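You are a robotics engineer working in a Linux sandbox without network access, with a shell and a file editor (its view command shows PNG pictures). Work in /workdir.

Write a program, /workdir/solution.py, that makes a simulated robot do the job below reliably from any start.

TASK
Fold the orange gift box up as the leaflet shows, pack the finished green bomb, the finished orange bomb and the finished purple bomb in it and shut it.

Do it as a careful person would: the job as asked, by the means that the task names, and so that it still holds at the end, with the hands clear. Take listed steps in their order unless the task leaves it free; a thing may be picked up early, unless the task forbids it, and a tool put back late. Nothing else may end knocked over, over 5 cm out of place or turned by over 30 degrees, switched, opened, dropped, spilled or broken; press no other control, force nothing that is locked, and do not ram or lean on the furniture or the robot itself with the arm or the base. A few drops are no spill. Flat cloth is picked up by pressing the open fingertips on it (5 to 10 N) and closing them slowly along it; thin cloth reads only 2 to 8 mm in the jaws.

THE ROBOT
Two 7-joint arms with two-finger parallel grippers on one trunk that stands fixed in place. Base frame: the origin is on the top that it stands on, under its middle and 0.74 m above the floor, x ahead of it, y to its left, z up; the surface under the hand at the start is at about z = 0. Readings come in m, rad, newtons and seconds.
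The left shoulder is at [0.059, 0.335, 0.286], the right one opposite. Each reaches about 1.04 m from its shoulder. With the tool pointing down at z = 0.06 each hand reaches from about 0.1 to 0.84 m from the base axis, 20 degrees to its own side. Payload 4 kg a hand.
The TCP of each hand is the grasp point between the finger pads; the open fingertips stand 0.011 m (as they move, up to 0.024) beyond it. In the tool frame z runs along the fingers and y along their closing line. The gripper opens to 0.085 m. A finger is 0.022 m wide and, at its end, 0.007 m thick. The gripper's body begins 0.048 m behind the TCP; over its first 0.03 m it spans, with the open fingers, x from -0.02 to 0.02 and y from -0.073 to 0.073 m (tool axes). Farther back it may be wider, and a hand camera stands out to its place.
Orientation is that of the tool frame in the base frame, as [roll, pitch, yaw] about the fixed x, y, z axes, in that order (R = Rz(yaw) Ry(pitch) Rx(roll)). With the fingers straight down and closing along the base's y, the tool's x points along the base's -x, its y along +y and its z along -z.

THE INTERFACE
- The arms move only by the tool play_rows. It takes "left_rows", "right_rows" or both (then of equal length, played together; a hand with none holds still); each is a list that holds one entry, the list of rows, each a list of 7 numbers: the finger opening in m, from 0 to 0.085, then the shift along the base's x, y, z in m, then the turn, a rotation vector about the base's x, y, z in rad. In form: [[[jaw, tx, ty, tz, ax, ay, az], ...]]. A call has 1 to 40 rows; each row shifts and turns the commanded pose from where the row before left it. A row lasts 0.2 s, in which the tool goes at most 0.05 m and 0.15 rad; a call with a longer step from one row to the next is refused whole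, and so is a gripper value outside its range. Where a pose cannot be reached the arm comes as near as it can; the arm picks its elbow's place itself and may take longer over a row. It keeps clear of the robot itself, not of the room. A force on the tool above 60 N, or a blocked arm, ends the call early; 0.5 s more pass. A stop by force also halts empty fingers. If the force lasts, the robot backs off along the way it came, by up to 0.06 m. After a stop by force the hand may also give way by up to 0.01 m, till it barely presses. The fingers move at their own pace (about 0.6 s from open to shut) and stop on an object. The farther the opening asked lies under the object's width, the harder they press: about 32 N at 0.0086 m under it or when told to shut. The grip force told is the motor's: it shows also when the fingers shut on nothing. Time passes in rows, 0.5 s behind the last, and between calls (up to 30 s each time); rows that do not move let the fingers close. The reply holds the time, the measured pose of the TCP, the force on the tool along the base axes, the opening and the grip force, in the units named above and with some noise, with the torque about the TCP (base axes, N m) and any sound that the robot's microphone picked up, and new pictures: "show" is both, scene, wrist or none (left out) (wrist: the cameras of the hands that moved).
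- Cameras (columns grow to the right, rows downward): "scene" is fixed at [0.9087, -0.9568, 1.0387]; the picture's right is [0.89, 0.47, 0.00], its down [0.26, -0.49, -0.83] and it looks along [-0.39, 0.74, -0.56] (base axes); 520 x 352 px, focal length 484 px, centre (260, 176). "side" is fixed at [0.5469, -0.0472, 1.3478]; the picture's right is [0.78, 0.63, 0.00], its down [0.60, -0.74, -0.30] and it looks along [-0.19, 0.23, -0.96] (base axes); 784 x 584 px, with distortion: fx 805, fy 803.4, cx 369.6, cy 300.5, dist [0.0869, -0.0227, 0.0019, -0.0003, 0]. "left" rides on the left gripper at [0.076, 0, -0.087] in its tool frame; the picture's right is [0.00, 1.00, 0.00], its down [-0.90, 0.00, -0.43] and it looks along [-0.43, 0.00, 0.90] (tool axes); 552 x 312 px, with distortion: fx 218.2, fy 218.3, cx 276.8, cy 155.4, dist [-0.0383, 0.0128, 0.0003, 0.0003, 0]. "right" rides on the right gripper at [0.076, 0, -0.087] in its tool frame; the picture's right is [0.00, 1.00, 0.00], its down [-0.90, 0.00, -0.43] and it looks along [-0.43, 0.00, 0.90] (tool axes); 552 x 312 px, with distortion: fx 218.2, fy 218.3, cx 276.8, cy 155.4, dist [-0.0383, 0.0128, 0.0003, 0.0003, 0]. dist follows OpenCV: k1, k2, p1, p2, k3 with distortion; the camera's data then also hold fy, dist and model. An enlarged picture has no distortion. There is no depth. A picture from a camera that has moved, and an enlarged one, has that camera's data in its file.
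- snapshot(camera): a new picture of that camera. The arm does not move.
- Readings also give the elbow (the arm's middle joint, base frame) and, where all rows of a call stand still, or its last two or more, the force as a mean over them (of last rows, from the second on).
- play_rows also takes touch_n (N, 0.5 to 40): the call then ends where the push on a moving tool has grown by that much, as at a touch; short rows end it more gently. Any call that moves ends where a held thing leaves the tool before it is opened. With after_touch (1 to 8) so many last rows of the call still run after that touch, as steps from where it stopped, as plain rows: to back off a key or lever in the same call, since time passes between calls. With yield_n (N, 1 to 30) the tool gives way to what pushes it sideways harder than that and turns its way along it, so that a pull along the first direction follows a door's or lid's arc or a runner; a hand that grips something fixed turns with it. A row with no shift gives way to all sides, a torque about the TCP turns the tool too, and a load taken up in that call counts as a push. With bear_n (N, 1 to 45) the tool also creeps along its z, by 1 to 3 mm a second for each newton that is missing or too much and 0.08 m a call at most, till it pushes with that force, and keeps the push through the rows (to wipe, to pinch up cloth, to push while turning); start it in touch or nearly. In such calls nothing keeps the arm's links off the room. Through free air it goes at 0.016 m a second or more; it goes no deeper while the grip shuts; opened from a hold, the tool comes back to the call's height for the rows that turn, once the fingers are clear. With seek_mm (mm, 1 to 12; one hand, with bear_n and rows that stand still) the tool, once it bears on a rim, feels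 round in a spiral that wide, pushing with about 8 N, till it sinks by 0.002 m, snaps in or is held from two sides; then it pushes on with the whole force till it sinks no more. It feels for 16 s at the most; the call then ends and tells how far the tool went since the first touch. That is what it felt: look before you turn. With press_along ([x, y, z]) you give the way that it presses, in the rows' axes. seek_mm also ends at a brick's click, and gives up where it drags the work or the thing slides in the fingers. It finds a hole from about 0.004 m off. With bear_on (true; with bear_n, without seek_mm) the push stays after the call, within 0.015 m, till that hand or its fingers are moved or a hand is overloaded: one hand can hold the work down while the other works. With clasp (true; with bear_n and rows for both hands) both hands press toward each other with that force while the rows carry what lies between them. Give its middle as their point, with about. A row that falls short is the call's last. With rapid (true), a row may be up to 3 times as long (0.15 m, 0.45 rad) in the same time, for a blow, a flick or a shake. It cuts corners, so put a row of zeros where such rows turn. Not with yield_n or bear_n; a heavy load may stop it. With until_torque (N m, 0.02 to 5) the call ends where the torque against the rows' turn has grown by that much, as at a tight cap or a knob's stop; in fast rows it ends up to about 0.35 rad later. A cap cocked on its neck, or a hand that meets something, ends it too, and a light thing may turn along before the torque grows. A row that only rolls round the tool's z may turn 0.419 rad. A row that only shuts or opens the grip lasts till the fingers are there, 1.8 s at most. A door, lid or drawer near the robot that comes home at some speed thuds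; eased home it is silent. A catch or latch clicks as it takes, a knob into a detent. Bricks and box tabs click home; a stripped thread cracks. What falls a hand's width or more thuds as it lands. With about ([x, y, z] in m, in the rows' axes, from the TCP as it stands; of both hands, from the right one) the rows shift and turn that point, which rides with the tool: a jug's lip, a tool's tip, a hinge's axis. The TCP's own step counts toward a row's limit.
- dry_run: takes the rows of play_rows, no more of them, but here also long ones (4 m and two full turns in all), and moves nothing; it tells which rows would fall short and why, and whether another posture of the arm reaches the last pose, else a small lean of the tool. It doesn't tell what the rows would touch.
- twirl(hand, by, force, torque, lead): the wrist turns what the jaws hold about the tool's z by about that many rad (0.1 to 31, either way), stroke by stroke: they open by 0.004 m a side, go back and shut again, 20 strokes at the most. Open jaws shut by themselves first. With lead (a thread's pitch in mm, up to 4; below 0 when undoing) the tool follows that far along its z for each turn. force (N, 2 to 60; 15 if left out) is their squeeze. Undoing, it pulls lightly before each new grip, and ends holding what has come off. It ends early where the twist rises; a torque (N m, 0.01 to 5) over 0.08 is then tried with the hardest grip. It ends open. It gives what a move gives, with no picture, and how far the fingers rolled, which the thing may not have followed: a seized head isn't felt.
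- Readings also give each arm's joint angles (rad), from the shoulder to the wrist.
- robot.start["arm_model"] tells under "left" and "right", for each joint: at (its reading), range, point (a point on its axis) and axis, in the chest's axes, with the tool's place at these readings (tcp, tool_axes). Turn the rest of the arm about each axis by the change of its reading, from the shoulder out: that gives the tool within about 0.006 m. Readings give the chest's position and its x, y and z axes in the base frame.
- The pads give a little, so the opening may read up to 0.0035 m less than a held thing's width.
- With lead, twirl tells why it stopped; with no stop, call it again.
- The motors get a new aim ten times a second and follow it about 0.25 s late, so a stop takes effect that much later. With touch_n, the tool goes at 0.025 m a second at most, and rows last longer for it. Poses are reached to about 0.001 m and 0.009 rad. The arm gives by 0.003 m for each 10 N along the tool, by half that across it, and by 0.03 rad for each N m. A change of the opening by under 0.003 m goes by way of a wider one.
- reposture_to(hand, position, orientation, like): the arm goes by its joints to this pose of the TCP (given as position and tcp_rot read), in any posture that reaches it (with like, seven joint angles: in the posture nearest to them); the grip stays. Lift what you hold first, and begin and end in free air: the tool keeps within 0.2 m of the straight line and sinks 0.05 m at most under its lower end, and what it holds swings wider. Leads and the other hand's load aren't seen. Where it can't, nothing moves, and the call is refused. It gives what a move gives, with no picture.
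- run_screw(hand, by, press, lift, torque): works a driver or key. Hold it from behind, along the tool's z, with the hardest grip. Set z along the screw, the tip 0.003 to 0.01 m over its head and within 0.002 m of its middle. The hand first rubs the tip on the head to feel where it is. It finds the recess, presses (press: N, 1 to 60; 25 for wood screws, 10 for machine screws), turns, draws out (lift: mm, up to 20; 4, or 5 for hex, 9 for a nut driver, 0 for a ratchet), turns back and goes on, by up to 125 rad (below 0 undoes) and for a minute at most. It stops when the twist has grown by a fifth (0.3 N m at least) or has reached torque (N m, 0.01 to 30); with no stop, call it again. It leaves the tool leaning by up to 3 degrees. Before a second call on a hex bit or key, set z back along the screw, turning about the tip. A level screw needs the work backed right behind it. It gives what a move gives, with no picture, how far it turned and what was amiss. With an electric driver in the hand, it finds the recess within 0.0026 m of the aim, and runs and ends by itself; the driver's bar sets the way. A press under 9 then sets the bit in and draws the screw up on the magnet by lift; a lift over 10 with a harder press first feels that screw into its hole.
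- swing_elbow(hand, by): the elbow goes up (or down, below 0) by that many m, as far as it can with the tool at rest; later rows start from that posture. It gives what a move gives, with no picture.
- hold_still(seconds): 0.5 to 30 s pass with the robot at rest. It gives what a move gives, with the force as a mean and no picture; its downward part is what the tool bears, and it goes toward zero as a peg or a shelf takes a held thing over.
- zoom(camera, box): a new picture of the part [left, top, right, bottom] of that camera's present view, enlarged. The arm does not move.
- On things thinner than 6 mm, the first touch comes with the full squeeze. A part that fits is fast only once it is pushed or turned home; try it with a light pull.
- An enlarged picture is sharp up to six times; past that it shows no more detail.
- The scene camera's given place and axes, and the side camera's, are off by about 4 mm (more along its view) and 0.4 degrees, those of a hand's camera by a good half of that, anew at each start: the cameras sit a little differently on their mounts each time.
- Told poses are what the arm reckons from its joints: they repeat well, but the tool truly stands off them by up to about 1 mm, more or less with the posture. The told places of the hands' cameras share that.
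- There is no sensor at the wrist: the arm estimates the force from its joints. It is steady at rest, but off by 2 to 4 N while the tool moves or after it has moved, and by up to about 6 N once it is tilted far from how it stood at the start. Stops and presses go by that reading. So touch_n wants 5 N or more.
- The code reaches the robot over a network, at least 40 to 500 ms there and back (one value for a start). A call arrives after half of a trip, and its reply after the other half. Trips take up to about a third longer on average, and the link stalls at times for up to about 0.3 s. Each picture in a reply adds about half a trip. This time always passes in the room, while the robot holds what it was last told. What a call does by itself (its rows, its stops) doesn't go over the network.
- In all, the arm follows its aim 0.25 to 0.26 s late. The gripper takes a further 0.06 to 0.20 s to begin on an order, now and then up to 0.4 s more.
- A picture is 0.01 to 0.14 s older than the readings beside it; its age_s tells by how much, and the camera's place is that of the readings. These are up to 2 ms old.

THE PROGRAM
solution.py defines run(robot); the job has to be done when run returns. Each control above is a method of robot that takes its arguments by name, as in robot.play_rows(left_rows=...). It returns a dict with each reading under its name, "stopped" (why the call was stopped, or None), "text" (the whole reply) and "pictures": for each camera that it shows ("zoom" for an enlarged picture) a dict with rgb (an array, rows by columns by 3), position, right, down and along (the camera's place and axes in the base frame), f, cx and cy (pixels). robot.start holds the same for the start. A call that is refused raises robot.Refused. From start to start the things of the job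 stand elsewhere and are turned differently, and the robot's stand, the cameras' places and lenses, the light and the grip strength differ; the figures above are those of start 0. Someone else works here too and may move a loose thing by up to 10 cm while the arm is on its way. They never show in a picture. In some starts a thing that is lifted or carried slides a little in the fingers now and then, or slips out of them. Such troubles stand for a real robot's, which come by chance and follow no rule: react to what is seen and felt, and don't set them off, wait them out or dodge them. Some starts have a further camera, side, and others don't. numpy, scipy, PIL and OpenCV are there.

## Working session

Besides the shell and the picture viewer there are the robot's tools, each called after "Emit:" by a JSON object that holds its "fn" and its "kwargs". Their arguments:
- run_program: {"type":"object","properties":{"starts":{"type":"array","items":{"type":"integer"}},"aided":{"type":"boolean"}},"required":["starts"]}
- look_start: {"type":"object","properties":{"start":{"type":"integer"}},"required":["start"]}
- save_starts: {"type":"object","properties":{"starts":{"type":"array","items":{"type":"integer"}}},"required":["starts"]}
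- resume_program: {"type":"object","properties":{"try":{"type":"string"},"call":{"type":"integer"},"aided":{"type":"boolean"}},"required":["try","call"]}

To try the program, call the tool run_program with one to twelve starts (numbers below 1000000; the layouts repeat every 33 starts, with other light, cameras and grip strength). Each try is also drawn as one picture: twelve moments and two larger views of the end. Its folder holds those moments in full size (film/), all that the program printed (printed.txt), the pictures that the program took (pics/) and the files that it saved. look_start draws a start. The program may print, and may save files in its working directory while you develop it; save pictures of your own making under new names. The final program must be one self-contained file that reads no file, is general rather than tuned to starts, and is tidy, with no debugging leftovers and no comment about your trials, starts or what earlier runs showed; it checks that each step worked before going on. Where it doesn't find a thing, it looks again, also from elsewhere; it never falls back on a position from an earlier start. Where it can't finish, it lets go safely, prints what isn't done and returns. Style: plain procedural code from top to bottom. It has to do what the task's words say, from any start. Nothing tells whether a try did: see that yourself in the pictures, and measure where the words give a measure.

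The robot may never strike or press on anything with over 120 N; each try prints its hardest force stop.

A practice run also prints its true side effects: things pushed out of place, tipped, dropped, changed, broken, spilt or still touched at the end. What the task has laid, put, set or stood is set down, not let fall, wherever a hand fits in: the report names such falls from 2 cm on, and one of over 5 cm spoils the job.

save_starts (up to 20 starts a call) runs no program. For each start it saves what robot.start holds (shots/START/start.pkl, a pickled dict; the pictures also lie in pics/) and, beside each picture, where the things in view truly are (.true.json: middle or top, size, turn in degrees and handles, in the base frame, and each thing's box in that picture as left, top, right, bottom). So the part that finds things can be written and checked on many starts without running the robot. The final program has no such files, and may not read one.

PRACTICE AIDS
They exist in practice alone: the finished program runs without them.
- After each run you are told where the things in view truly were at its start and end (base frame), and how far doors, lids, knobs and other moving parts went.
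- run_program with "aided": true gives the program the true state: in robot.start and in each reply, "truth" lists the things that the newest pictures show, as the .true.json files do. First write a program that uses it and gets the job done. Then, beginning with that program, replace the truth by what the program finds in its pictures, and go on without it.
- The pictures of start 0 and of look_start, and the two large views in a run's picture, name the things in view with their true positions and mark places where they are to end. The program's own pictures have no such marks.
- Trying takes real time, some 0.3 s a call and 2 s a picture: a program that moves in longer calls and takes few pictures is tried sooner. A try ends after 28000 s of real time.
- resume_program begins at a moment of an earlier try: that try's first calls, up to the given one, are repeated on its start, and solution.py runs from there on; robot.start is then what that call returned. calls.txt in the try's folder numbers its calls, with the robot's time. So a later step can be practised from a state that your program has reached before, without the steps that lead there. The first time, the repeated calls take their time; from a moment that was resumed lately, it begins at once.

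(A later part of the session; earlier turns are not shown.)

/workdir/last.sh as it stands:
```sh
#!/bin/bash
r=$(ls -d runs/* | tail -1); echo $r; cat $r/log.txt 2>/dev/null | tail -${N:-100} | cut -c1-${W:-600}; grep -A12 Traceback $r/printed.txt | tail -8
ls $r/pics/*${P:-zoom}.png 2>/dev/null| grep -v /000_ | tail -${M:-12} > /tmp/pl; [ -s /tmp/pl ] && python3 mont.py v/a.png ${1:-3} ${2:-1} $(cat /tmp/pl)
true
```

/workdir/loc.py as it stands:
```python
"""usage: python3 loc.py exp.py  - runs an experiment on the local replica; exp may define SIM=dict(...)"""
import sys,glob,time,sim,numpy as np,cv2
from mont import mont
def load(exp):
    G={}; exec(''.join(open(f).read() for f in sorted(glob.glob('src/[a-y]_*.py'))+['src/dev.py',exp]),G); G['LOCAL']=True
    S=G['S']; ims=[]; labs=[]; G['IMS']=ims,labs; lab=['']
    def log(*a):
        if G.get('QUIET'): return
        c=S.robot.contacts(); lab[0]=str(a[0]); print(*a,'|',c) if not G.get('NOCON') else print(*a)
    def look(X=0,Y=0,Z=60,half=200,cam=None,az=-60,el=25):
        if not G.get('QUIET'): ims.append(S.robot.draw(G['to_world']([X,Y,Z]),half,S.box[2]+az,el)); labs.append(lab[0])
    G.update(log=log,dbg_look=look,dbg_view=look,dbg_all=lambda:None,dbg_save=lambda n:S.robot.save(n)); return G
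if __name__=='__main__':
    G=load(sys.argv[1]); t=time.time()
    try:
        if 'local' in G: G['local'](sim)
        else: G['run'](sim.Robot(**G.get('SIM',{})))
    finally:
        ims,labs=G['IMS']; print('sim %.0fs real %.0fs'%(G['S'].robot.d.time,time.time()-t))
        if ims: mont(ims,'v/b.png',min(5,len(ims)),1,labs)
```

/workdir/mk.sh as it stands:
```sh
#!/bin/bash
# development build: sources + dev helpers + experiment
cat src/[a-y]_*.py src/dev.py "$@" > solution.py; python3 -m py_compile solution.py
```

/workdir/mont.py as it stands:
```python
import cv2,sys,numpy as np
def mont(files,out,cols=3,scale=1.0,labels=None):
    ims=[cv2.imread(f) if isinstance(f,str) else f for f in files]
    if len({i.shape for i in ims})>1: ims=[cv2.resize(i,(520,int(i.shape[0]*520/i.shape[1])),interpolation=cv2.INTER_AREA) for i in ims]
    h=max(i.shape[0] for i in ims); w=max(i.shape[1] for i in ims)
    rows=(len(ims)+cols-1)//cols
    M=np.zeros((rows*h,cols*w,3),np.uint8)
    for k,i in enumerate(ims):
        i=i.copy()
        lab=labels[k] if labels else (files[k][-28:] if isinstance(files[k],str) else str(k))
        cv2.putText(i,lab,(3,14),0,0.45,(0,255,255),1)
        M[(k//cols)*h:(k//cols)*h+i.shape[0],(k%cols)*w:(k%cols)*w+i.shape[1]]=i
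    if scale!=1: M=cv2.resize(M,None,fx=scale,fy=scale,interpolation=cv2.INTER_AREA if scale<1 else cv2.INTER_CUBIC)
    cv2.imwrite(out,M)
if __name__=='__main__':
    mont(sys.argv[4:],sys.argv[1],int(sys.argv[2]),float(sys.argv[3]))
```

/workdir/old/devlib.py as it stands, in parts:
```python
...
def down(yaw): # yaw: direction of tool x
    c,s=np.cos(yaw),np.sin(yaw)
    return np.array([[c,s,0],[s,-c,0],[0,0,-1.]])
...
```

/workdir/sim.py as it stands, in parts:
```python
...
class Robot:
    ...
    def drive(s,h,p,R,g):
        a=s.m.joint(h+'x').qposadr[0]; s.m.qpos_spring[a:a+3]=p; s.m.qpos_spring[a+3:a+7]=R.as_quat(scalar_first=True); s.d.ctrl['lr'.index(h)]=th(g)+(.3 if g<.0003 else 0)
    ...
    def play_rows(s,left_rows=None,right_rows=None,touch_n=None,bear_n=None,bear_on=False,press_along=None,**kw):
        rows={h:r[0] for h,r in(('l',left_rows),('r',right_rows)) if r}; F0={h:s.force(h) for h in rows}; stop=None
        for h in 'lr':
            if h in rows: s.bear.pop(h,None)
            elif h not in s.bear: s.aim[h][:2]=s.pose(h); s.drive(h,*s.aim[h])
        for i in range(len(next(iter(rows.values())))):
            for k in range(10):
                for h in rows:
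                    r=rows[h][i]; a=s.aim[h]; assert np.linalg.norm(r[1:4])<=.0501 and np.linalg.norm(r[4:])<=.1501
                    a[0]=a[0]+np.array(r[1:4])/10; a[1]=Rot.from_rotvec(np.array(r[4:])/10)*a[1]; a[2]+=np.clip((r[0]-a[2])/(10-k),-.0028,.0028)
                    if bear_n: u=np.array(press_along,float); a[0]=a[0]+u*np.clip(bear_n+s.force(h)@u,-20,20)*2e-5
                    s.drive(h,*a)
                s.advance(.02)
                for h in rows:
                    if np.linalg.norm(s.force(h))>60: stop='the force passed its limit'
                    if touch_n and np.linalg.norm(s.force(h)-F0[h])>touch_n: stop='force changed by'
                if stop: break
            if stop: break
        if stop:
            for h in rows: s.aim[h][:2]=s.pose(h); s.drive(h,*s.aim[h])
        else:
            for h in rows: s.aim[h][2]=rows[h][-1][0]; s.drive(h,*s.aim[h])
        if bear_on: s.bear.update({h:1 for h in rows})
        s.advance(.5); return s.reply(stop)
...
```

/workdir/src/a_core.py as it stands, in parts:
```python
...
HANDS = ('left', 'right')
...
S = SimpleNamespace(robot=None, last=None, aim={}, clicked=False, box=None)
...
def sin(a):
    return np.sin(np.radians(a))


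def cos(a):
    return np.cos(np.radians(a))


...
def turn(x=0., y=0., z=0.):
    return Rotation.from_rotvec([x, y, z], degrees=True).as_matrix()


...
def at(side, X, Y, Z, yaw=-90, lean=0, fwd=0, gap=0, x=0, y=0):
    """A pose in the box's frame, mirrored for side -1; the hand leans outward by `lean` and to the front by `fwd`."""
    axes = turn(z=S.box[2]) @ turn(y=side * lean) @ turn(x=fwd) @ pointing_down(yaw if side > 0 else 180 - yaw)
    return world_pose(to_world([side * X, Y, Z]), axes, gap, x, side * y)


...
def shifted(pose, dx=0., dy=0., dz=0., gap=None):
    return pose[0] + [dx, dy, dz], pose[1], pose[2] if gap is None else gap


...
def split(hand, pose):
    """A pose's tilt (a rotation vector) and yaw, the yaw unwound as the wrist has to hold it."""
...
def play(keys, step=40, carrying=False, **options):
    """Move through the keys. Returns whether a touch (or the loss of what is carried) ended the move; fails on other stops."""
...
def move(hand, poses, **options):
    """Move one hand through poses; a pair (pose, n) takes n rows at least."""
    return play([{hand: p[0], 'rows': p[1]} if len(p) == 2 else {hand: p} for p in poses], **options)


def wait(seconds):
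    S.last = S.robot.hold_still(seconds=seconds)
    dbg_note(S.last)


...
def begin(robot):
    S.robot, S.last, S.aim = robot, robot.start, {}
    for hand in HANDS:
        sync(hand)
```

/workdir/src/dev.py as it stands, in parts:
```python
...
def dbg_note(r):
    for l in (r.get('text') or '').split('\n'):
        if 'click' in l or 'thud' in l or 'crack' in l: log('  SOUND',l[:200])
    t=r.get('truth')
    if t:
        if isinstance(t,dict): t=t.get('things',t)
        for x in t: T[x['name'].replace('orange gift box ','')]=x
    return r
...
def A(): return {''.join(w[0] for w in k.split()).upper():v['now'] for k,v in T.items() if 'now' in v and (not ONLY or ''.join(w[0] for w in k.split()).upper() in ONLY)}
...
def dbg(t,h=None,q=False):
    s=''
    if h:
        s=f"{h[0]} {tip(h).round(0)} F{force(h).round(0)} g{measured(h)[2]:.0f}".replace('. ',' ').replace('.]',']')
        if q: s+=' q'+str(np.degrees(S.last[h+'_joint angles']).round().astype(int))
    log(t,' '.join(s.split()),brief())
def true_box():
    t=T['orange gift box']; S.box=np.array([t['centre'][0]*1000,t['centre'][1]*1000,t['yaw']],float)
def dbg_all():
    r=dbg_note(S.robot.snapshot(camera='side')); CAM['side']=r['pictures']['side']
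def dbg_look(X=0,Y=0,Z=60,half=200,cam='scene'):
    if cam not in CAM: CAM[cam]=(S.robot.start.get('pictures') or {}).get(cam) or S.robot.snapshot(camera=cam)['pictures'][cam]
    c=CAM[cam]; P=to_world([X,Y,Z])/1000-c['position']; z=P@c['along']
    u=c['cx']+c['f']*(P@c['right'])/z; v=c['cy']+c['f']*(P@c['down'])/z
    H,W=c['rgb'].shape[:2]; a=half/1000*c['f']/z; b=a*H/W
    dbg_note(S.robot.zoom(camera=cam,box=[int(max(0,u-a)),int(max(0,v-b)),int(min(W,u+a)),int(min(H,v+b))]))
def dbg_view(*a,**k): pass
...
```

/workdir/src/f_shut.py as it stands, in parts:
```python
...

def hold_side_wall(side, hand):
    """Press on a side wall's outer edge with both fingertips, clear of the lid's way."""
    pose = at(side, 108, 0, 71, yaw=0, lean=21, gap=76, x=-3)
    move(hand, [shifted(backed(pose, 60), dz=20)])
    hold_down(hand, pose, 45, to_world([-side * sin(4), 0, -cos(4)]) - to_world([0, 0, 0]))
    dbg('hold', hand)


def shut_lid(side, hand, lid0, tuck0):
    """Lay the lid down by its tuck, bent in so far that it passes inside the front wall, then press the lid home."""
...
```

Emit:
{"fn": "resume_program", "kwargs": {"try": "038_start7", "call": 179, "aided": true}}

```text
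start 7: the program ran to its end; ended at 527 s after 28 calls; force stops 0; side effects: none; picture: runs/040_start7/film.png
truly, at the start (base frame, m): orange gift box middle [0.344, -0.185, 0.001], turned 91.0 degrees; finished green bomb middle [0.198, 0.213, 0.038], turned -178.0 degrees; orange gift box inside top [0.34, -0.185, 0.003], turned 91.0 degrees; finished orange bomb middle [0.185, 0.124, 0.038], turned 160.0 degrees; finished purple bomb middle [0.173, 0.035, 0.038], turned 177.0 degrees; orange gift box front wall middle [0.429, -0.184, 0.001], turned to 0.0 degrees (shut 90.0, open 0.0); orange gift box left front ear middle [0.429, -0.311, 0.001], turned to -0.0 degrees (shut 90.0, open 0.0); orange gift box left outer wall middle [0.346, -0.327, 0.001], turned to -0.0 degrees (shut 90.0, open 0.0); orange gift box back wall middle [0.258, -0.187, 0.001], turned to -0.0 degrees (shut 90.0, open 0.0); orange gift box right front ear middle [0.426, -0.057, 0.001], turned to -0.0 degrees (shut 90.0, open 0.0); orange gift box left wall top middle [0.346, -0.364, 0.001], turned to -0.0 degrees (shut 90.0, open 0.0); orange gift box left back ear middle [0.262, -0.313, 0.001], turned to 0.0 degrees (shut 90.0, open 0.0); orange gift box right outer wall middle [0.342, -0.044, 0.001], turned to -0.0 degrees (shut 90.0, open 0.0); orange gift box right inner wall middle [0.341, 0.029, 0.001], turned to -0.0 degrees (shut 90.0, open 0.0); orange gift box left inner wall middle [0.347, -0.4, 0.001], turned to -0.0 degrees (shut 90.0, open 0.0); orange gift box right wall top middle [0.341, -0.007, 0.001], turned to -0.0 degrees (shut 90.0, open 0.0)
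truly, at the end (base frame, m): orange gift box middle [0.327, -0.183, 0.001], turned 92.0 degrees; finished green bomb middle [0.198, 0.213, 0.038], turned -178.0 degrees; orange gift box inside top [0.323, -0.183, 0.003], turned 92.0 degrees; finished orange bomb middle [0.185, 0.124, 0.038], turned 160.0 degrees; finished purple bomb middle [0.173, 0.035, 0.038], turned 177.0 degrees; orange gift box left wall top middle [0.33, -0.288, 0.07], turned to 87.5 degrees (shut 90.0, open 0.0); orange gift box left outer wall middle [0.33, -0.29, 0.036], turned to 89.6 degrees (shut 90.0, open 0.0); orange gift box left inner wall middle [0.33, -0.284, 0.037], turned to 91.9 degrees (shut 90.0, open 0.0); orange gift box tuck flap middle [0.313, -0.183, 0.183], turned to 58.9 degrees (shut 90.0, open 0.0); orange gift box left lid wing middle [0.309, -0.277, 0.118], turned to 98.9 degrees (shut 90.0, open 0.0); orange gift box left back ear middle [0.302, -0.288, 0.033], turned to 89.7 degrees (shut 90.0, open 0.0); orange gift box lid middle [0.281, -0.184, 0.12], turned to 3.1 degrees (shut 90.0, open 0.0); orange gift box right lid wing middle [0.304, -0.09, 0.118], turned to 97.6 degrees (shut 90.0, open 0.0); orange gift box front wall middle [0.378, -0.182, 0.035], turned to 90.8 degrees (shut 90.0, open 0.0); orange gift box back wall middle [0.277, -0.184, 0.036], turned to 91.1 degrees (shut 90.0, open 0.0); orange gift box right wall top middle [0.325, -0.079, 0.07], turned to 84.7 degrees (shut 90.0, open 0.0)
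truly, parts that move: orange gift box front wall turns from 90 (shut) to 0 (open) degrees: 0 at the start, 0 to 90.8 on the way, 90.8 at the end; orange gift box left front ear turns from 90 (shut) to 0 (open) degrees: -0 at the start, -0 to -0 on the way, -0 at the end; orange gift box left outer wall turns from 90 (shut) to 0 (open) degrees: -0 at the start, -0 to 90.4 on the way, 89.6 at the end; orange gift box back wall turns from 90 (shut) to 0 (open) degrees: -0 at the start, -0 to 91.1 on the way, 91.1 at the end; orange gift box right front ear turns from 90 (shut) to 0 (open) degrees: -0 at the start, -0 to -0 on the way, -0 at the end; orange gift box left wall top turns from 90 (shut) to 0 (open) degrees: -0 at the start, -0 to 87.6 on the way, 87.5 at the end; orange gift box left back ear turns from 90 (shut) to 0 (open) degrees: 0 at the start, 0 to 89.7 on the way, 89.7 at the end; orange gift box right outer wall turns from 90 (shut) to 0 (open) degrees: -0 at the start, -0 to 89.6 on the way, 89.6 at the end
```

```bash
cd /workdir; M=3 ./last.sh 3 1
```

```text
runs/040_start7
hold r [-113 -2 65] F[-2 2 34] g88 [352 -193 91] BW=87 FW=91 L=-25 TF=45
a 60 l [ -1 17 199] F[-1 1 5] g0 [353 -193 91] BW=87 FW=91 L=-7 TF=70
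  STOP stopped in row 10 (right hand): the held thing left the tool; the commanded pose is now the measured one 
a 90 l [ -0 -6 176] F[-2 1 6] g0 [352 -183 91] BW=88 FW=91 L=2 TF=88
a 120 l [ -1 -26 146] F[0 0 5] g0 [347 -183 91] BW=88 FW=91 L=18 TF=100
a 140 l [ -1 -34 124] F[ 1 -1 4] g0 [332 -183 92] BW=91 FW=91 L=27 TF=100
a 157 l [ -1 -35 106] F[ 2 1 -0] g0 [327 -183 92] BW=91 FW=91 L=3 TF=59
a 167 l [ -1 -41 90] F[1 1 3] g0 [327 -183 92] BW=91 FW=91 L=3 TF=59
a 178 l [ -1 -44 76] F[ 1 0 -0] g0 [327 -183 92] BW=91 FW=91 L=3 TF=59
out 3 l [ -1 -46 76] F[0 2 3] g0 [327 -183 92] BW=91 FW=91 L=3 TF=59
out 6 l [ -2 -49 76] F[2 1 2] g0 [327 -183 92] BW=91 FW=91 L=3 TF=59
out 9 l [ -1 -53 76] F[1 1 2] g0 [327 -183 92] BW=91 FW=91 L=3 TF=59
out 12 l [ -1 -56 76] F[1 2 2] g0 [327 -183 92] BW=91 FW=91 L=3 TF=59
out 20 l [ -2 -64 76] F[0 0 3] g0 [327 -183 92] BW=91 FW=91 L=3 TF=59
end  [327 -183 92] BW=91 FW=91 L=3 TF=59
```

```bash
cd /workdir
python3 - <<'E'
s=open('src/f_shut.py').read()
i=s.index('def hold_side_wall')
s=s[:i]+'''def shut_lid(side, pusher, stopper, lid0, tuck0):
    """Lay the lid down by its tuck, bent in so far that it passes inside the front wall, then press the lid home."""
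    def on_tuck(a):
        """The fingertip on the tuck's end and then on its outer face, while the tuck points a degrees from upright."""
        tuck = np.interp(a, [lid0 + tuck0, 60, 90, 156], [tuck0, tuck0 + 22, 88, 120])
        lid, fwd = a - tuck, np.interp(a, [60, 160], [-28, 12])
        s, x = (63.5, 6) if a - fwd < 90 else (46.5, -11)
        Y = 53 - 98.9 * sin(lid) - s * sin(a) + 1.25 * cos(a)
        Z = 69.45 + 98.9 * cos(lid) + s * cos(a) + 1.25 * sin(a)
        return at(side, -45, Y, Z, lean=8, fwd=fwd, x=x)

    def stop(X, Y):
        return at(-side, X, Y, 42, lean=50, fwd=-14, x=11)

    play([{pusher: at(side, 200, -40, 260), stopper: at(-side, 230, 20, 90, lean=50)}, {pusher: at(side, -45, 0, 270, lean=8), stopper: stop(200, 70)}])
    move(pusher, [shifted(on_tuck(lid0 + tuck0 - 12), dz=40)] + [(on_tuck(lid0 + tuck0 - a), 2) for a in (12, 8, 4, 0)]
         + [on_tuck(a) for a in np.arange(lid0 + tuck0 + 3, 100, 3)])
    dbg('upright', pusher)
    play([{pusher: on_tuck(100), stopper: stop(62, 70)}, {stopper: stop(62, 53), 'rows': 5}])
    dbg('stopper', stopper, 1)
    dbg_view(0, 0, 100, 180, az=150, el=20)
    for first, last in ((102, 120), (120, 140), (140, 157), (158, 167), (168, 178)):
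        play([{pusher: on_tuck(a), stopper: stop(62, 53)} for a in np.arange(first, last, 2)])
        dbg('a %d' % last, pusher)
    dbg_view(0, 0, 100, 150, az=180, el=10)
    wait(8)
    here = S.aim[pusher]
    for d in (3, 6, 9, 12, 20):
        play([{pusher: shifted(here, *(turn(z=S.box[2]) @ [0, -d, 0])), stopper: stop(62, 53), 'rows': 3}])
        dbg('out %d' % d, pusher)
    dbg_look(0, 0, 70, 150)
    if A().get('TF', 0) < 95: return
    move(pusher, [at(side, -45, -75, 150, lean=8), at(side, 0, -15, 150, lean=8)])
    move(pusher, [at(side, 0, 51 - 84 * sin(a) + 1.25 * cos(a), 70.7 + 84 * cos(a), lean=8, x=11 * np.clip((90 - a) / 15, 0, 1)) for a in range(44, 95, 3)])
    dbg('shut', pusher)
    wait(15)
    move(pusher, [(at(side, 0, -33, 95, lean=8), 12), at(side, 0, -33, 150, lean=8)])
    dbg('released', pusher)
    move(stopper, [stop(62, 70), stop(200, 70)])
'''
open('src/f_shut.py','w').write(s)
E
cat > t6.py <<'E'
SIM=dict(box=(352,-194,91),mu=.6,rest={**{k:90 for k in 'FW BW RFE RBE LFE LBE ROW RWT RIW LOW LWT LIW'.split()},'RLW':98,'LLW':98,'L':-25,'TF':45,'BW':87})
def run(robot):
    begin(robot); dbg_note(robot.start); L,R=HANDS; S.box=np.array([352,-194,91.]); ONLY.extend('BW FW L TF'.split())
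    play([{L:at(1,220,-60,200),R:at(-1,220,-60,200)}]); dbg_all(); true_box()
    shut_lid(1,L,R,-28,45); wait(10); dbg_all(); dbg('end'); dbg_look(0,0,50,150)
E
python3 loc.py t6.py | sed -E 's/ [A-Z]+:[RL](WT|IW|OW)=[0-9]+//g' | cut -c1-250; ./mk.sh t6.py
```

```text
upright l [-45 -15 167] F[-0 -2 6] g0 [352 -194 91] BW=91 FW=90 L=10 TF=85 | TF:l-pad=6
stopper r [-60 64 40] F[-0 -0 -0] g0 q[0 0 0 0 0 0 0] [352 -194 91] BW=90 FW=90 L=12 TF=86 | TF:l-pad=7
a 120 l [-45 -29 147] F[-0 -4 6] g0 [352 -194 91] BW=88 FW=90 L=24 TF=95 | TF:l-pad=7 BW:r-pad=1
a 140 l [-45 -36 126] F[-0 -5 6] g0 [352 -194 91] BW=88 FW=90 L=35 TF=105 | BW:r-pad=3 TF:l-pad=8
a 157 l [-45 -39 108] F[-0 -8 7] g0 [352 -194 91] BW=87 FW=90 L=47 TF=112 | BW:r-pad=6 TF:l-pad=10 RLW:TF=1 LLW:TF=1
a 167 l [-45 -45 93] F[ 0 -8 5] g0 [352 -194 91] BW=87 FW=90 L=56 TF=112 | BW:r-pad=6 RLW:TF=1 LLW:TF=1 TF:l-pad=10
a 178 l [-45 -47 78] F[ 1 -8 4] g0 [351 -194 91] BW=87 FW=90 L=66 TF=112 | BW:r-pad=6 TF:l+pad=3 TF:l-pad=9
out 3 l [-45 -50 77] F[ 1 -7 3] g0 [351 -194 91] BW=88 FW=90 L=65 TF=109 | BW:r-pad=7 TF:l+pad=3 TF:l-pad=5
out 6 l [-45 -53 77] F[ 1 -6 3] g0 [350 -194 91] BW=88 FW=90 L=64 TF=106 | BW:r-pad=5 TF:l+pad=2 TF:l-pad=5
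out 9 l [-45 -55 77] F[ 1 -5 3] g0 [350 -194 91] BW=89 FW=87 L=64 TF=103 | BW:r-pad=4 TF:l+pad=2 TF:l-pad=5
out 12 l [-45 -56 76] F[ 0 -1 0] g0 [350 -194 91] BW=90 FW=87 L=63 TF=104 | FW:TF=3 BW:r-pad=3 TF:l+pad=1 TF:l-pad=5
out 20 l [-45 -64 76] F[-0 -0 -0] g0 [350 -194 91] BW=90 FW=87 L=62 TF=104 | FW:TF=3
shut l [ 0 -32 69] F[-0 2 4] g0 [351 -194 91] BW=91 FW=86 L=91 TF=88 | FW:TF=5 L:l-pad=6 TF:base=1
released l [ -0 -33 150] F[-0 0 -0] g0 [351 -194 91] BW=91 FW=86 L=88 TF=91 | TF:base=2 FW:TF=3 L:l-pad=4
end  [351 -194 91] BW=91 FW=86 L=85 TF=94 | FW:TF=3
sim 75s real 6s
```

Emit:
{"fn": "resume_program", "kwargs": {"try": "038_start7", "call": 179, "aided": true}}

```text
start 7: the program crashed; ended at 481 s after 5 calls; force stops 0; side effects: giftbox flap is still touched; picture: runs/041_start7/film.png
truly, at the start (base frame, m): orange gift box middle [0.344, -0.185, 0.001], turned 91.0 degrees; finished green bomb middle [0.198, 0.213, 0.038], turned -178.0 degrees; orange gift box inside top [0.34, -0.185, 0.003], turned 91.0 degrees; finished orange bomb middle [0.185, 0.124, 0.038], turned 160.0 degrees; finished purple bomb middle [0.173, 0.035, 0.038], turned 177.0 degrees; orange gift box front wall middle [0.429, -0.184, 0.001], turned to 0.0 degrees (shut 90.0, open 0.0); orange gift box left front ear middle [0.429, -0.311, 0.001], turned to -0.0 degrees (shut 90.0, open 0.0); orange gift box left outer wall middle [0.346, -0.327, 0.001], turned to -0.0 degrees (shut 90.0, open 0.0); orange gift box back wall middle [0.258, -0.187, 0.001], turned to -0.0 degrees (shut 90.0, open 0.0); orange gift box right front ear middle [0.426, -0.057, 0.001], turned to -0.0 degrees (shut 90.0, open 0.0); orange gift box left wall top middle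 [0.346, -0.364, 0.001], turned to -0.0 degrees (shut 90.0, open 0.0); orange gift box left back ear middle [0.262, -0.313, 0.001], turned to 0.0 degrees (shut 90.0, open 0.0); orange gift box right outer wall middle [0.342, -0.044, 0.001], turned to -0.0 degrees (shut 90.0, open 0.0); orange gift box right inner wall middle [0.341, 0.029, 0.001], turned to -0.0 degrees (shut 90.0, open 0.0); orange gift box left inner wall middle [0.347, -0.4, 0.001], turned to -0.0 degrees (shut 90.0, open 0.0); orange gift box right wall top middle [0.341, -0.007, 0.001], turned to -0.0 degrees (shut 90.0, open 0.0)
truly, at the end (base frame, m): orange gift box middle [0.36, -0.198, 0.001], turned 93.0 degrees; finished green bomb middle [0.198, 0.213, 0.038], turned -178.0 degrees; orange gift box inside top [0.356, -0.199, 0.003], turned 93.0 degrees; finished orange bomb middle [0.185, 0.124, 0.038], turned 160.0 degrees; finished purple bomb middle [0.173, 0.035, 0.038], turned 177.0 degrees; orange gift box tuck flap middle [0.334, -0.2, 0.164], turned to 103.9 degrees (shut 90.0, open 0.0); orange gift box left lid wing middle [0.337, -0.293, 0.121], turned to 99.1 degrees (shut 90.0, open 0.0); orange gift box lid middle [0.306, -0.202, 0.12], turned to -3.4 degrees (shut 90.0, open 0.0); orange gift box back wall middle [0.309, -0.201, 0.036], turned to 89.9 degrees (shut 90.0, open 0.0); orange gift box left wall top middle [0.367, -0.303, 0.07], turned to 87.1 degrees (shut 90.0, open 0.0); orange gift box left inner wall middle [0.367, -0.299, 0.037], turned to 92.2 degrees (shut 90.0, open 0.0); orange gift box left outer wall middle [0.367, -0.305, 0.036], turned to 89.6 degrees (shut 90.0, open 0.0); orange gift box right lid wing middle [0.326, -0.106, 0.121], turned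 to 97.8 degrees (shut 90.0, open 0.0); orange gift box front wall middle [0.411, -0.195, 0.035], turned to 90.8 degrees (shut 90.0, open 0.0); orange gift box right wall top middle [0.354, -0.094, 0.07], turned to 84.6 degrees (shut 90.0, open 0.0); orange gift box right inner wall middle [0.354, -0.097, 0.037], turned to 94.8 degrees (shut 90.0, open 0.0)
truly, parts that move: orange gift box front wall turns from 90 (shut) to 0 (open) degrees: 0 at the start, 0 to 90.8 on the way, 90.8 at the end; orange gift box left front ear turns from 90 (shut) to 0 (open) degrees: -0 at the start, -0 to -0 on the way, -0 at the end; orange gift box left outer wall turns from 90 (shut) to 0 (open) degrees: -0 at the start, -0 to 89.6 on the way, 89.6 at the end; orange gift box back wall turns from 90 (shut) to 0 (open) degrees: -0 at the start, -0 to 89.9 on the way, 89.9 at the end; orange gift box right front ear turns from 90 (shut) to 0 (open) degrees: -0 at the start, -0 to -0 on the way, -0 at the end; orange gift box left wall top turns from 90 (shut) to 0 (open) degrees: -0 at the start, -0 to 87.1 on the way, 87.1 at the end; orange gift box left back ear turns from 90 (shut) to 0 (open) degrees: 0 at the start, 0 to 0 on the way, 0 at the end; orange gift box right outer wall turns from 90 (shut) to 0 (open) degrees: -0 at the start, -0 to 89.6 on the way, 89.6 at the end
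Traceback (most recent call last):
  File "solution.py", line 490, in run
    shut_lid(1,L,R,-28,45); wait(10); dbg_all(); dbg('end'); dbg_look(0,0,50,150)
    ~~~~~~~~^^^^^^^^^^^^^^
  File "solution.py", line 426, in shut_lid
    play([{pusher: on_tuck(100), stopper: stop(62, 70)}, {stopper: stop(62, 53), 'rows': 5}])
    ~~~~^^^^^^^^^^^^^^^^^^^^^^^^^^^^^^^^^^^^^^^^^^^^^^^^^^^^^^^^^^^^^^^^^^^^^^^^^^^^^^^^^^^^^
  File "solution.py", line 161, in play
    raise Failed(why)
<run_path>.Failed: a pose is out of reach
```

```bash
cd /workdir; M=3 ./last.sh 3 1
```

```text
runs/041_start7
upright l [-45 -14 166] F[0 1 5] g0 [361 -198 93] BW=90 FW=91 L=-5 TF=103
  STOP a pose is out of reach right hand out of reach, approached as far as the arm can: row 4 (row 4: joint 4 at its end (1 is at the shoulder); short by 0.017 m and 0.0 rad)
  File "solution.py", line 490, in run
    shut_lid(1,L,R,-28,45); wait(10); dbg_all(); dbg('end'); dbg_look(0,0,50,150)
    ~~~~~~~~^^^^^^^^^^^^^^
  File "solution.py", line 426, in shut_lid
    play([{pusher: on_tuck(100), stopper: stop(62, 70)}, {stopper: stop(62, 53), 'rows': 5}])
    ~~~~^^^^^^^^^^^^^^^^^^^^^^^^^^^^^^^^^^^^^^^^^^^^^^^^^^^^^^^^^^^^^^^^^^^^^^^^^^^^^^^^^^^^^
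  File "solution.py", line 161, in play
    raise Failed(why)
```

View /workdir/v/a.png

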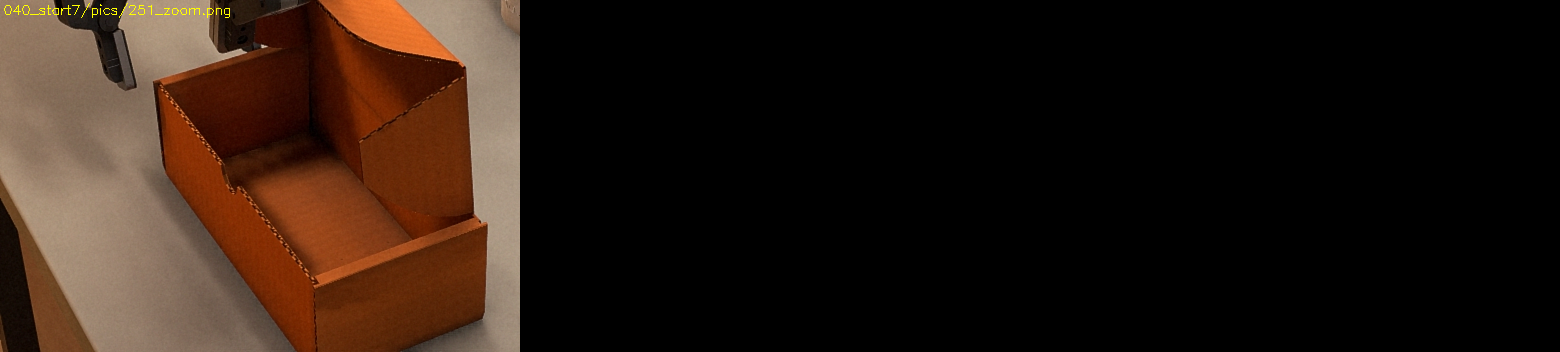

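```bash
cd /workdir; python3 - <<'E'
s=open('src/f_shut.py').read()
s=s.replace("at(-side, X, Y, 42, lean=50, fwd=-14, x=11)","at(-side, X, Y, 44, lean=62, fwd=-11, x=11)").replace("stop(62,","stop(66,").replace("stop(200, 70)","stop(160, 66)").replace("at(-side, 230, 20, 90, lean=50)","at(-side, 200, -20, 90, lean=55)").replace("side, -45,","side, -55,")
open('src/f_shut.py','w').write(s)
s=open('sim.py').read()
s=s.replace("                    s.drive(h,*a)\n","""                    s.drive(h,*a)
                    D=1000*np.linalg.norm(a[0]-.3095*a[1].as_matrix()[:,2]-[.06,.33 if h=='l' else -.33,.286])
                    if D<250 or D>700: s.seen['!REACH'+h]=min(D,s.seen.get('!REACH'+h,999))
""")
open('sim.py','w').write(s)
s=open('last.sh').read()
s=s.replace("ls $r/pics","rm -f v/a.png; ls $r/pics")
open('last.sh','w').write(s)
E
python3 loc.py t6.py | sed -E 's/ [A-Z]+:[RL](WT|IW|OW)=[0-9]+//g' | cut -c1-250 | grep -E "REACH|stopper|178|end"; ./mk.sh t6.py
```

```text
stopper r [-64 64 43] F[-0 -0 -0] g0 q[0 0 0 0 0 0 0] [352 -194 91] BW=90 FW=90 L=12 TF=86 | TF:l-pad=7
a 178 l [-54 -48 78] F[ 2 -9 4] g0 [349 -194 92] BW=88 FW=90 L=64 TF=112 | BW:r-link=2 BW:r-pad=5 RLW:TF=1 LLW:TF=1 TF:l+pad=5 TF:l-pad=8
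end  [350 -194 92] BW=91 FW=86 L=85 TF=94 | FW:TF=3
```

Emit:
{"fn": "resume_program", "kwargs": {"try": "038_start7", "call": 179, "aided": true}}

```text
start 7: the program ran to its end; ended at 519 s after 21 calls; force stops 0; side effects: none; picture: runs/042_start7/film.png
truly, at the start (base frame, m): orange gift box middle [0.344, -0.185, 0.001], turned 91.0 degrees; finished green bomb middle [0.198, 0.213, 0.038], turned -178.0 degrees; orange gift box inside top [0.34, -0.185, 0.003], turned 91.0 degrees; finished orange bomb middle [0.185, 0.124, 0.038], turned 160.0 degrees; finished purple bomb middle [0.173, 0.035, 0.038], turned 177.0 degrees; orange gift box front wall middle [0.429, -0.184, 0.001], turned to 0.0 degrees (shut 90.0, open 0.0); orange gift box left front ear middle [0.429, -0.311, 0.001], turned to -0.0 degrees (shut 90.0, open 0.0); orange gift box left outer wall middle [0.346, -0.327, 0.001], turned to -0.0 degrees (shut 90.0, open 0.0); orange gift box back wall middle [0.258, -0.187, 0.001], turned to -0.0 degrees (shut 90.0, open 0.0); orange gift box right front ear middle [0.426, -0.057, 0.001], turned to -0.0 degrees (shut 90.0, open 0.0); orange gift box left wall top middle [0.346, -0.364, 0.001], turned to -0.0 degrees (shut 90.0, open 0.0); orange gift box left back ear middle [0.262, -0.313, 0.001], turned to 0.0 degrees (shut 90.0, open 0.0); orange gift box right outer wall middle [0.342, -0.044, 0.001], turned to -0.0 degrees (shut 90.0, open 0.0); orange gift box right inner wall middle [0.341, 0.029, 0.001], turned to -0.0 degrees (shut 90.0, open 0.0); orange gift box left inner wall middle [0.347, -0.4, 0.001], turned to -0.0 degrees (shut 90.0, open 0.0); orange gift box right wall top middle [0.341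, -0.007, 0.001], turned to -0.0 degrees (shut 90.0, open 0.0)
truly, at the end (base frame, m): orange gift box middle [0.351, -0.203, 0.001], turned 92.0 degrees; finished green bomb middle [0.198, 0.213, 0.038], turned -178.0 degrees; orange gift box inside top [0.347, -0.203, 0.003], turned 92.0 degrees; finished orange bomb middle [0.185, 0.124, 0.038], turned 160.0 degrees; finished purple bomb middle [0.173, 0.035, 0.038], turned 177.0 degrees; orange gift box left inner wall middle [0.354, -0.304, 0.037], turned to 92.2 degrees (shut 90.0, open 0.0); orange gift box left wall top middle [0.355, -0.308, 0.07], turned to 87.2 degrees (shut 90.0, open 0.0); orange gift box left outer wall middle [0.355, -0.311, 0.036], turned to 89.6 degrees (shut 90.0, open 0.0); orange gift box back wall middle [0.3, -0.205, 0.036], turned to 90.4 degrees (shut 90.0, open 0.0); orange gift box front wall middle [0.402, -0.202, 0.035], turned to 90.8 degrees (shut 90.0, open 0.0); orange gift box left lid wing middle [0.349, -0.297, 0.102], turned to 99.0 degrees (shut 90.0, open 0.0); orange gift box tuck flap middle [0.377, -0.202, 0.155], turned to 68.1 degrees (shut 90.0, open 0.0); orange gift box lid middle [0.323, -0.204, 0.114], turned to 27.2 degrees (shut 90.0, open 0.0); orange gift box right lid wing middle [0.342, -0.11, 0.102], turned to 97.7 degrees (shut 90.0, open 0.0); orange gift box right wall top middle [0.347, -0.099, 0.07], turned to 84.6 degrees (shut 90.0, open 0.0); orange gift box right inner wall middle [0.347, -0.102, 0.037], turned to 94.8 degrees (shut 90.0, open 0.0)
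truly, parts that move: orange gift box front wall turns from 90 (shut) to 0 (open) degrees: 0 at the start, 0 to 90.8 on the way, 90.8 at the end; orange gift box left front ear turns from 90 (shut) to 0 (open) degrees: -0 at the start, -0 to -0 on the way, -0 at the end; orange gift box left outer wall turns from 90 (shut) to 0 (open) degrees: -0 at the start, -0 to 89.6 on the way, 89.6 at the end; orange gift box back wall turns from 90 (shut) to 0 (open) degrees: -0 at the start, -0 to 90.4 on the way, 90.4 at the end; orange gift box right front ear turns from 90 (shut) to 0 (open) degrees: -0 at the start, -0 to -0 on the way, -0 at the end; orange gift box left wall top turns from 90 (shut) to 0 (open) degrees: -0 at the start, -0 to 87.2 on the way, 87.2 at the end; orange gift box left back ear turns from 90 (shut) to 0 (open) degrees: 0 at the start, 0 to 0 on the way, 0 at the end; orange gift box right outer wall turns from 90 (shut) to 0 (open) degrees: -0 at the start, -0 to 89.6 on the way, 89.6 at the end
```

```bash
cd /workdir; M=3 ./last.sh 3 1
```

```text
runs/042_start7
upright l [-54 -15 166] F[1 2 4] g0 [358 -198 93] BW=90 FW=91 L=-3 TF=101
stopper r [-64 63 44] F[1 1 3] g0 q[-79 68 -35 135 -25 30 71] [357 -200 93] BW=90 FW=91 L=-2 TF=102
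a 120 l [-54 -29 146] F[-1 0 4] g0 [351 -203 92] BW=90 FW=91 L=11 TF=106
a 140 l [-54 -36 126] F[ 2 -2 5] g0 [351 -203 92] BW=90 FW=91 L=20 TF=114
a 157 l [-54 -42 110] F[ 2 -5 8] g0 [351 -203 92 t1] BW=90 FW=91 L=31 TF=114
a 167 l [-54 -47 95] F[ 1 -6 7] g0 [350 -203 92 t1] BW=90 FW=91 L=41 TF=114
a 178 l [-53 -51 79] F[ 1 -3 5] g0 [349 -202 92 t1] BW=90 FW=91 L=50 TF=114
out 3 l [-53 -52 78] F[ 4 -4 5] g0 [349 -203 92] BW=90 FW=91 L=50 TF=114
out 6 l [-54 -52 78] F[ 3 -2 5] g0 [350 -203 92] BW=90 FW=91 L=50 TF=114
out 9 l [-55 -54 77] F[ 3 -0 4] g0 [350 -203 92] BW=90 FW=91 L=49 TF=114
out 12 l [-56 -57 78] F[ 2 -1 3] g0 [351 -203 92] BW=90 FW=91 L=29 TF=94
out 20 l [-56 -64 77] F[0 2 3] g0 [351 -203 92] BW=90 FW=91 L=27 TF=68
end  [351 -203 92] BW=90 FW=91 L=27 TF=68
```

```bash
cd /workdir; python3 - <<'E'
s=open('src/f_shut.py').read()
i=s.index('def shut_lid')
s=s[:i]+'''def shut_lid(side, pusher, closer, lid0, tuck0):
    """One fingertip bends the tuck in so that it passes inside the front wall, the other brings the lid down."""
    def plan(a):
        tuck = np.interp(a, [lid0 + tuck0, 60, 90, 150], [tuck0, tuck0 + 20, 85, 117])
        return a - tuck, tuck

    def on_tuck(a):
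        """The fingertip on the tuck's end and then on its outer face, while the tuck points a degrees from upright."""
        lid, fwd = plan(a)[0], np.interp(a, [60, 160], [-28, 12])
        s, x = (63, 9) if a - fwd < 90 else (43, -11)
        Y = 53 - 98.9 * sin(lid) - s * sin(a) + 1.25 * cos(a)
        Z = 69.45 + 98.9 * cos(lid) + s * cos(a) + 1.25 * sin(a)
        return at(side, -45, Y, Z, lean=8, fwd=fwd, x=x)

    def on_lid(lid, X=66, r=40):
        return at(-side, X, 51 - r * sin(lid) + 1.25 * cos(lid), 69.45 + r * cos(lid) + 1.25 * sin(lid), lean=55, fwd=-12, x=11, y=-7)

    play([{pusher: at(side, 200, -40, 260), closer: at(-side, 200, -20, 110, lean=55)}, {pusher: at(side, -45, 0, 270, lean=8), closer: on_lid(-25, 170)}])
    move(pusher, [shifted(on_tuck(lid0 + tuck0 - 12), dz=40)] + [(on_tuck(lid0 + tuck0 - a), 2) for a in (12, 8, 4, 0)]
         + [on_tuck(a) for a in np.arange(lid0 + tuck0 + 3, 100, 3)])
    dbg('upright', pusher)
    play([{pusher: on_tuck(100), closer: on_lid(-25)}, {closer: on_lid(0), 'rows': 5}])
    dbg('closer', closer, 1)
    dbg_view(0, 0, 100, 180, az=150, el=20)
    for first, last in ((102, 120), (120, 140), (140, 157), (158, 167), (168, 176)):
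        play([{pusher: on_tuck(a), closer: on_lid(plan(a)[0] - np.interp(a, [130, 160], [7, -2]))} for a in np.arange(first, last, 2)])
        dbg('a %d' % last, pusher); dbg('    ', closer)
    dbg_view(0, 0, 100, 150, az=180, el=10)
    play([{pusher: at(side, -45, -47, 80, lean=8, fwd=12, x=-11), closer: on_lid(74), 'rows': 10}])
    dbg('in', pusher); dbg('    ', closer)
    play([{pusher: at(side, -45, -70, 82, lean=8, fwd=12, x=-11), closer: on_lid(78), 'rows': 6}])
    dbg('out', pusher); dbg('    ', closer)
    dbg_look(0, 0, 70, 150)
    play([{closer: on_lid(78), pusher: at(side, 10, -85, 125, lean=8)}, {pusher: at(side, 10, -33, 125, lean=8)}, {pusher: at(side, 10, -33, 95, lean=8)},
          {pusher: at(side, 10, -33, 67, lean=8), 'rows': 10}])
    dbg('shut', pusher)
    wait(15)
    play([{pusher: at(side, 10, -33, 90, lean=8), closer: on_lid(60), 'rows': 12}, {pusher: at(side, 10, -33, 150, lean=8), closer: on_lid(30, 170)}])
    dbg('released', pusher)
'''
open('src/f_shut.py','w').write(s)
E
python3 loc.py t6.py | sed -E 's/ [A-Z]+:[RL](WT|IW|OW)=[0-9]+//g' | cut -c1-200 ; ./mk.sh t6.py
```

```text
upright l [-45 -16 167] F[-0 -2 6] g0 [352 -194 91] BW=91 FW=90 L=11 TF=84 | TF:l-pad=6
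closer r [-60 63 114] F[-0 -0 -0] g0 q[0 0 0 0 0 0 0] [352 -194 91] BW=90 FW=90 L=13 TF=85 | TF:l-pad=7 !REACHr=245
a 120 l [-45 -28 148] F[-0 -3 6] g0 [352 -194 91 t3] BW=87 FW=90 L=33 TF=86 | TF:l-pad=7
     r [-60 55 113] F[ 0 -0 -0] g0 [352 -194 91 t3] BW=87 FW=90 L=33 TF=86 | 
a 140 l [-45 -35 128] F[-0 -5 5] g0 [351 -194 91 t8] BW=87 FW=90 L=48 TF=89 | TF:l-pad=7 L:r+pad=1
     r [-60 48 111] F[-0 1 1] g0 [351 -194 91 t8] BW=87 FW=90 L=48 TF=89 | 
a 157 l [-44 -41 107] F[ 3 -7 3] g0 [347 -194 93 t3] BW=87 FW=90 L=54 TF=98 | L:r+pad=5 TF:l-pad=8
     r [-60 38 107] F[-1 3 4] g0 [347 -194 93 t3] BW=87 FW=90 L=54 TF=98 | 
a 167 l [-45 -46 91] F[ 2 -6 2] g0 [328 -196 97] BW=91 FW=90 L=60 TF=83 | L:r+pad=6 TF:l-pad=8 TF:l+pad=3
     r [-60 33 101] F[-0 3 2] g0 [328 -196 97] BW=91 FW=90 L=60 TF=83 | 
a 176 l [-45 -48 79] F[ 1 -3 2] g0 [322 -197 97] BW=91 FW=90 L=69 TF=71 | L:r+pad=4 TF:l+pad=3 TF:l-pad=3
     r [-60 28 96] F[-0 1 1] g0 [322 -197 97] BW=91 FW=90 L=69 TF=71 | 
in l [-45 -58 78] F[ 0 -0 -0] g0 [322 -197 97] BW=91 FW=90 L=78 TF=53 | L:r+pad=4 TF:l+pad=1 TF:l-pad=2 L:r+fol=4
     r [-60 25 88] F[1 3 4] g0 [322 -197 97] BW=91 FW=90 L=78 TF=53 | 
out l [-45 -81 80] F[ 0 -0 -0] g0 [322 -197 97] BW=91 FW=90 L=80 TF=53 | L:r+pad=1 L:r+fol=5
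     r [-60 24 85] F[0 3 4] g0 [322 -197 97] BW=91 FW=90 L=80 TF=53 | 
shut l [ 10 -34 69] F[ 0 -3 5] g0 [322 -197 97] BW=91 FW=91 L=86 TF=56 | L:r+fol=5 TF:l-pad=2 TF:l+pad=3 FW:TF=3
released l [ 10 -33 150] F[ 0 -0 -0] g0 [320 -199 98] BW=89 FW=90 L=43 TF=53 | FW:TF=4 TF:l+pad=3 TF:l-pad=3 L:r+pad=3
end  [320 -199 98] BW=89 FW=90 L=43 TF=53 | 
sim 62s real 5s
```

```bash
cd /workdir; python3 - <<'E'
s=open('src/f_shut.py').read()
i=s.index('def shut_lid')
s=s[:i]+'''def shut_lid(side, pusher, stopper, lid0, tuck0):
    """Lay the lid down by its tuck, bent in so far that it passes inside the front wall, then press the lid home."""
    def on_tuck(a):
        """The fingertip on the tuck's end and then on its outer face, while the tuck points a degrees from upright."""
        tuck = np.interp(a, [lid0 + tuck0, 60, 90, 140], [tuck0, 75, 93, 121])
        lid, fwd = a - tuck, np.interp(a, [40, 110, 160, 180], [-28, 0, 8, 3])
        s, x = (63, 10) if a - fwd < 90 else (42, -11)
        Y = 53 - 98.9 * sin(lid) - s * sin(a) + 1.25 * cos(a)
        Z = 69.45 + 98.9 * cos(lid) + s * cos(a) + 1.25 * sin(a)
        return at(side, -50, Y, max(Z, 70.5), lean=5, fwd=fwd, x=x)

    def stop(X, Y):
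        return at(-side, X, Y, 44, lean=62, fwd=-11, x=11)

    play([{pusher: at(side, 200, -40, 260), stopper: at(-side, 200, -20, 90, lean=58)}, {pusher: at(side, -50, 0, 270, lean=5), stopper: stop(160, 66)}])
    move(pusher, [shifted(on_tuck(lid0 + tuck0 - 12), dz=40)] + [(on_tuck(lid0 + tuck0 - a), 2) for a in (12, 8, 4, 0)]
         + [on_tuck(a) for a in np.arange(lid0 + tuck0 + 3, 60, 3)])
    dbg('60', pusher)
    move(pusher, [on_tuck(a) for a in np.arange(60, 100, 3)])
    dbg('upright', pusher)
    play([{pusher: on_tuck(100), stopper: stop(66, 66)}, {stopper: stop(66, 53), 'rows': 5}])
    for first, last in ((102, 140), (140, 167), (168, 178), (178, 188)):
        play([{pusher: on_tuck(a), stopper: stop(66, 53)} for a in np.arange(first, last, 2)])
        dbg('a %d' % last, pusher)
    dbg_view(0, 0, 100, 150, az=180, el=10)
    wait(8)
    here = S.aim[pusher]
    for d in (5, 10, 15, 25):
        play([{pusher: shifted(here, *(turn(z=S.box[2]) @ [0, -d, 1.5])), stopper: stop(66, 53), 'rows': 4}])
        dbg('out %d' % d, pusher)
    dbg_look(0, 0, 70, 150)
    if A().get('TF', 0) < 95: return
    move(pusher, [at(side, -45, -75, 150, lean=8), at(side, 0, -15, 150, lean=8)])
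    dbg('above', pusher)
    move(pusher, [at(side, 0, 51 - 84 * sin(a) + 1.25 * cos(a), 70.7 + 84 * cos(a), lean=8, x=11 * np.clip((90 - a) / 15, 0, 1)) for a in range(44, 95, 3)])
    dbg('shut', pusher)
    wait(15)
    move(pusher, [(at(side, 0, -33, 95, lean=8), 12), at(side, 0, -33, 150, lean=8)])
    dbg('released', pusher)
    move(stopper, [stop(66, 66), stop(160, 66)])
'''
open('src/f_shut.py','w').write(s)
E
python3 loc.py t6.py | sed -E 's/ [A-Z]+:[RL](WT|IW|OW)=[0-9]+//g' | cut -c1-200 ; ./mk.sh t6.py
```

```text
60 l [-50 35 196] F[-0 0 2] g0 [352 -194 91] BW=91 FW=90 L=-8 TF=58 | TF:l-pad=2
upright l [-50 -2 167] F[-0 -2 9] g0 [352 -194 91] BW=87 FW=90 L=17 TF=78 | TF:l-pad=9
a 140 l [-50 -21 137] F[-1 -8 12] g0 [352 -194 91 t1] BW=87 FW=90 L=35 TF=110 | TF:l-pad=14 BW:r-link=3 BW:r-pad=5
a 167 l [-50 -44 100] F[ 0 -11 7] g0 [352 -194 91 t2] BW=87 FW=90 L=63 TF=107 | BW:r-link=3 BW:r-pad=8 TF:l-pad=14 TF:l+pad=3
a 178 l [-50 -48 85] F[ 1 -11 5] g0 [352 -194 91 t2] BW=87 FW=90 L=73 TF=106 | BW:r-link=3 BW:r-pad=9 TF:l+pad=6 TF:l-pad=9
a 188 l [-50 -50 71] F[ 1 -13 4] g0 [350 -194 91] BW=87 FW=91 L=80 TF=107 | BW:r-link=3 BW:r-pad=11 TF:l+pad=7 TF:l-pad=6 FW:l-pad=1
out 5 l [-50 -53 73] F[ 1 -10 3] g0 [350 -194 91] BW=87 FW=90 L=78 TF=100 | BW:r-link=3 BW:r-pad=11 TF:l+pad=8 TF:l-pad=5
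out 10 l [-50 -56 72] F[ 1 -5 2] g0 [350 -194 91] BW=89 FW=87 L=76 TF=99 | BW:r-link=1 BW:r-pad=9 TF:l+pad=5 TF:l-pad=5 FW:TF=2 BW:r+pad=1
out 15 l [-50 -59 71] F[-0 -0 -0] g0 [350 -194 91] BW=90 FW=87 L=75 TF=100 | FW:TF=3 BW:r+pad=1 BW:r-pad=3 TF:l+pad=2 TF:l-pad=3 LOW:r+link=1
out 25 l [-50 -69 71] F[ 0 -0 -0] g0 [350 -194 91] BW=90 FW=87 L=74 TF=100 | FW:TF=3
above l [ -0 -15 150] F[ 0 0 -0] g0 [350 -194 91] BW=90 FW=87 L=74 TF=100 | FW:TF=3
shut l [ 0 -32 69] F[-0 2 4] g0 [350 -194 91] BW=91 FW=87 L=91 TF=88 | FW:TF=4 L:l-pad=5 TF:base=2
released l [ -0 -33 150] F[-0 0 -0] g0 [350 -194 91] BW=91 FW=87 L=90 TF=89 | TF:base=2 FW:TF=3 L:l-pad=4
end  [350 -194 91] BW=91 FW=87 L=87 TF=92 | FW:TF=3
sim 76s real 6s
```

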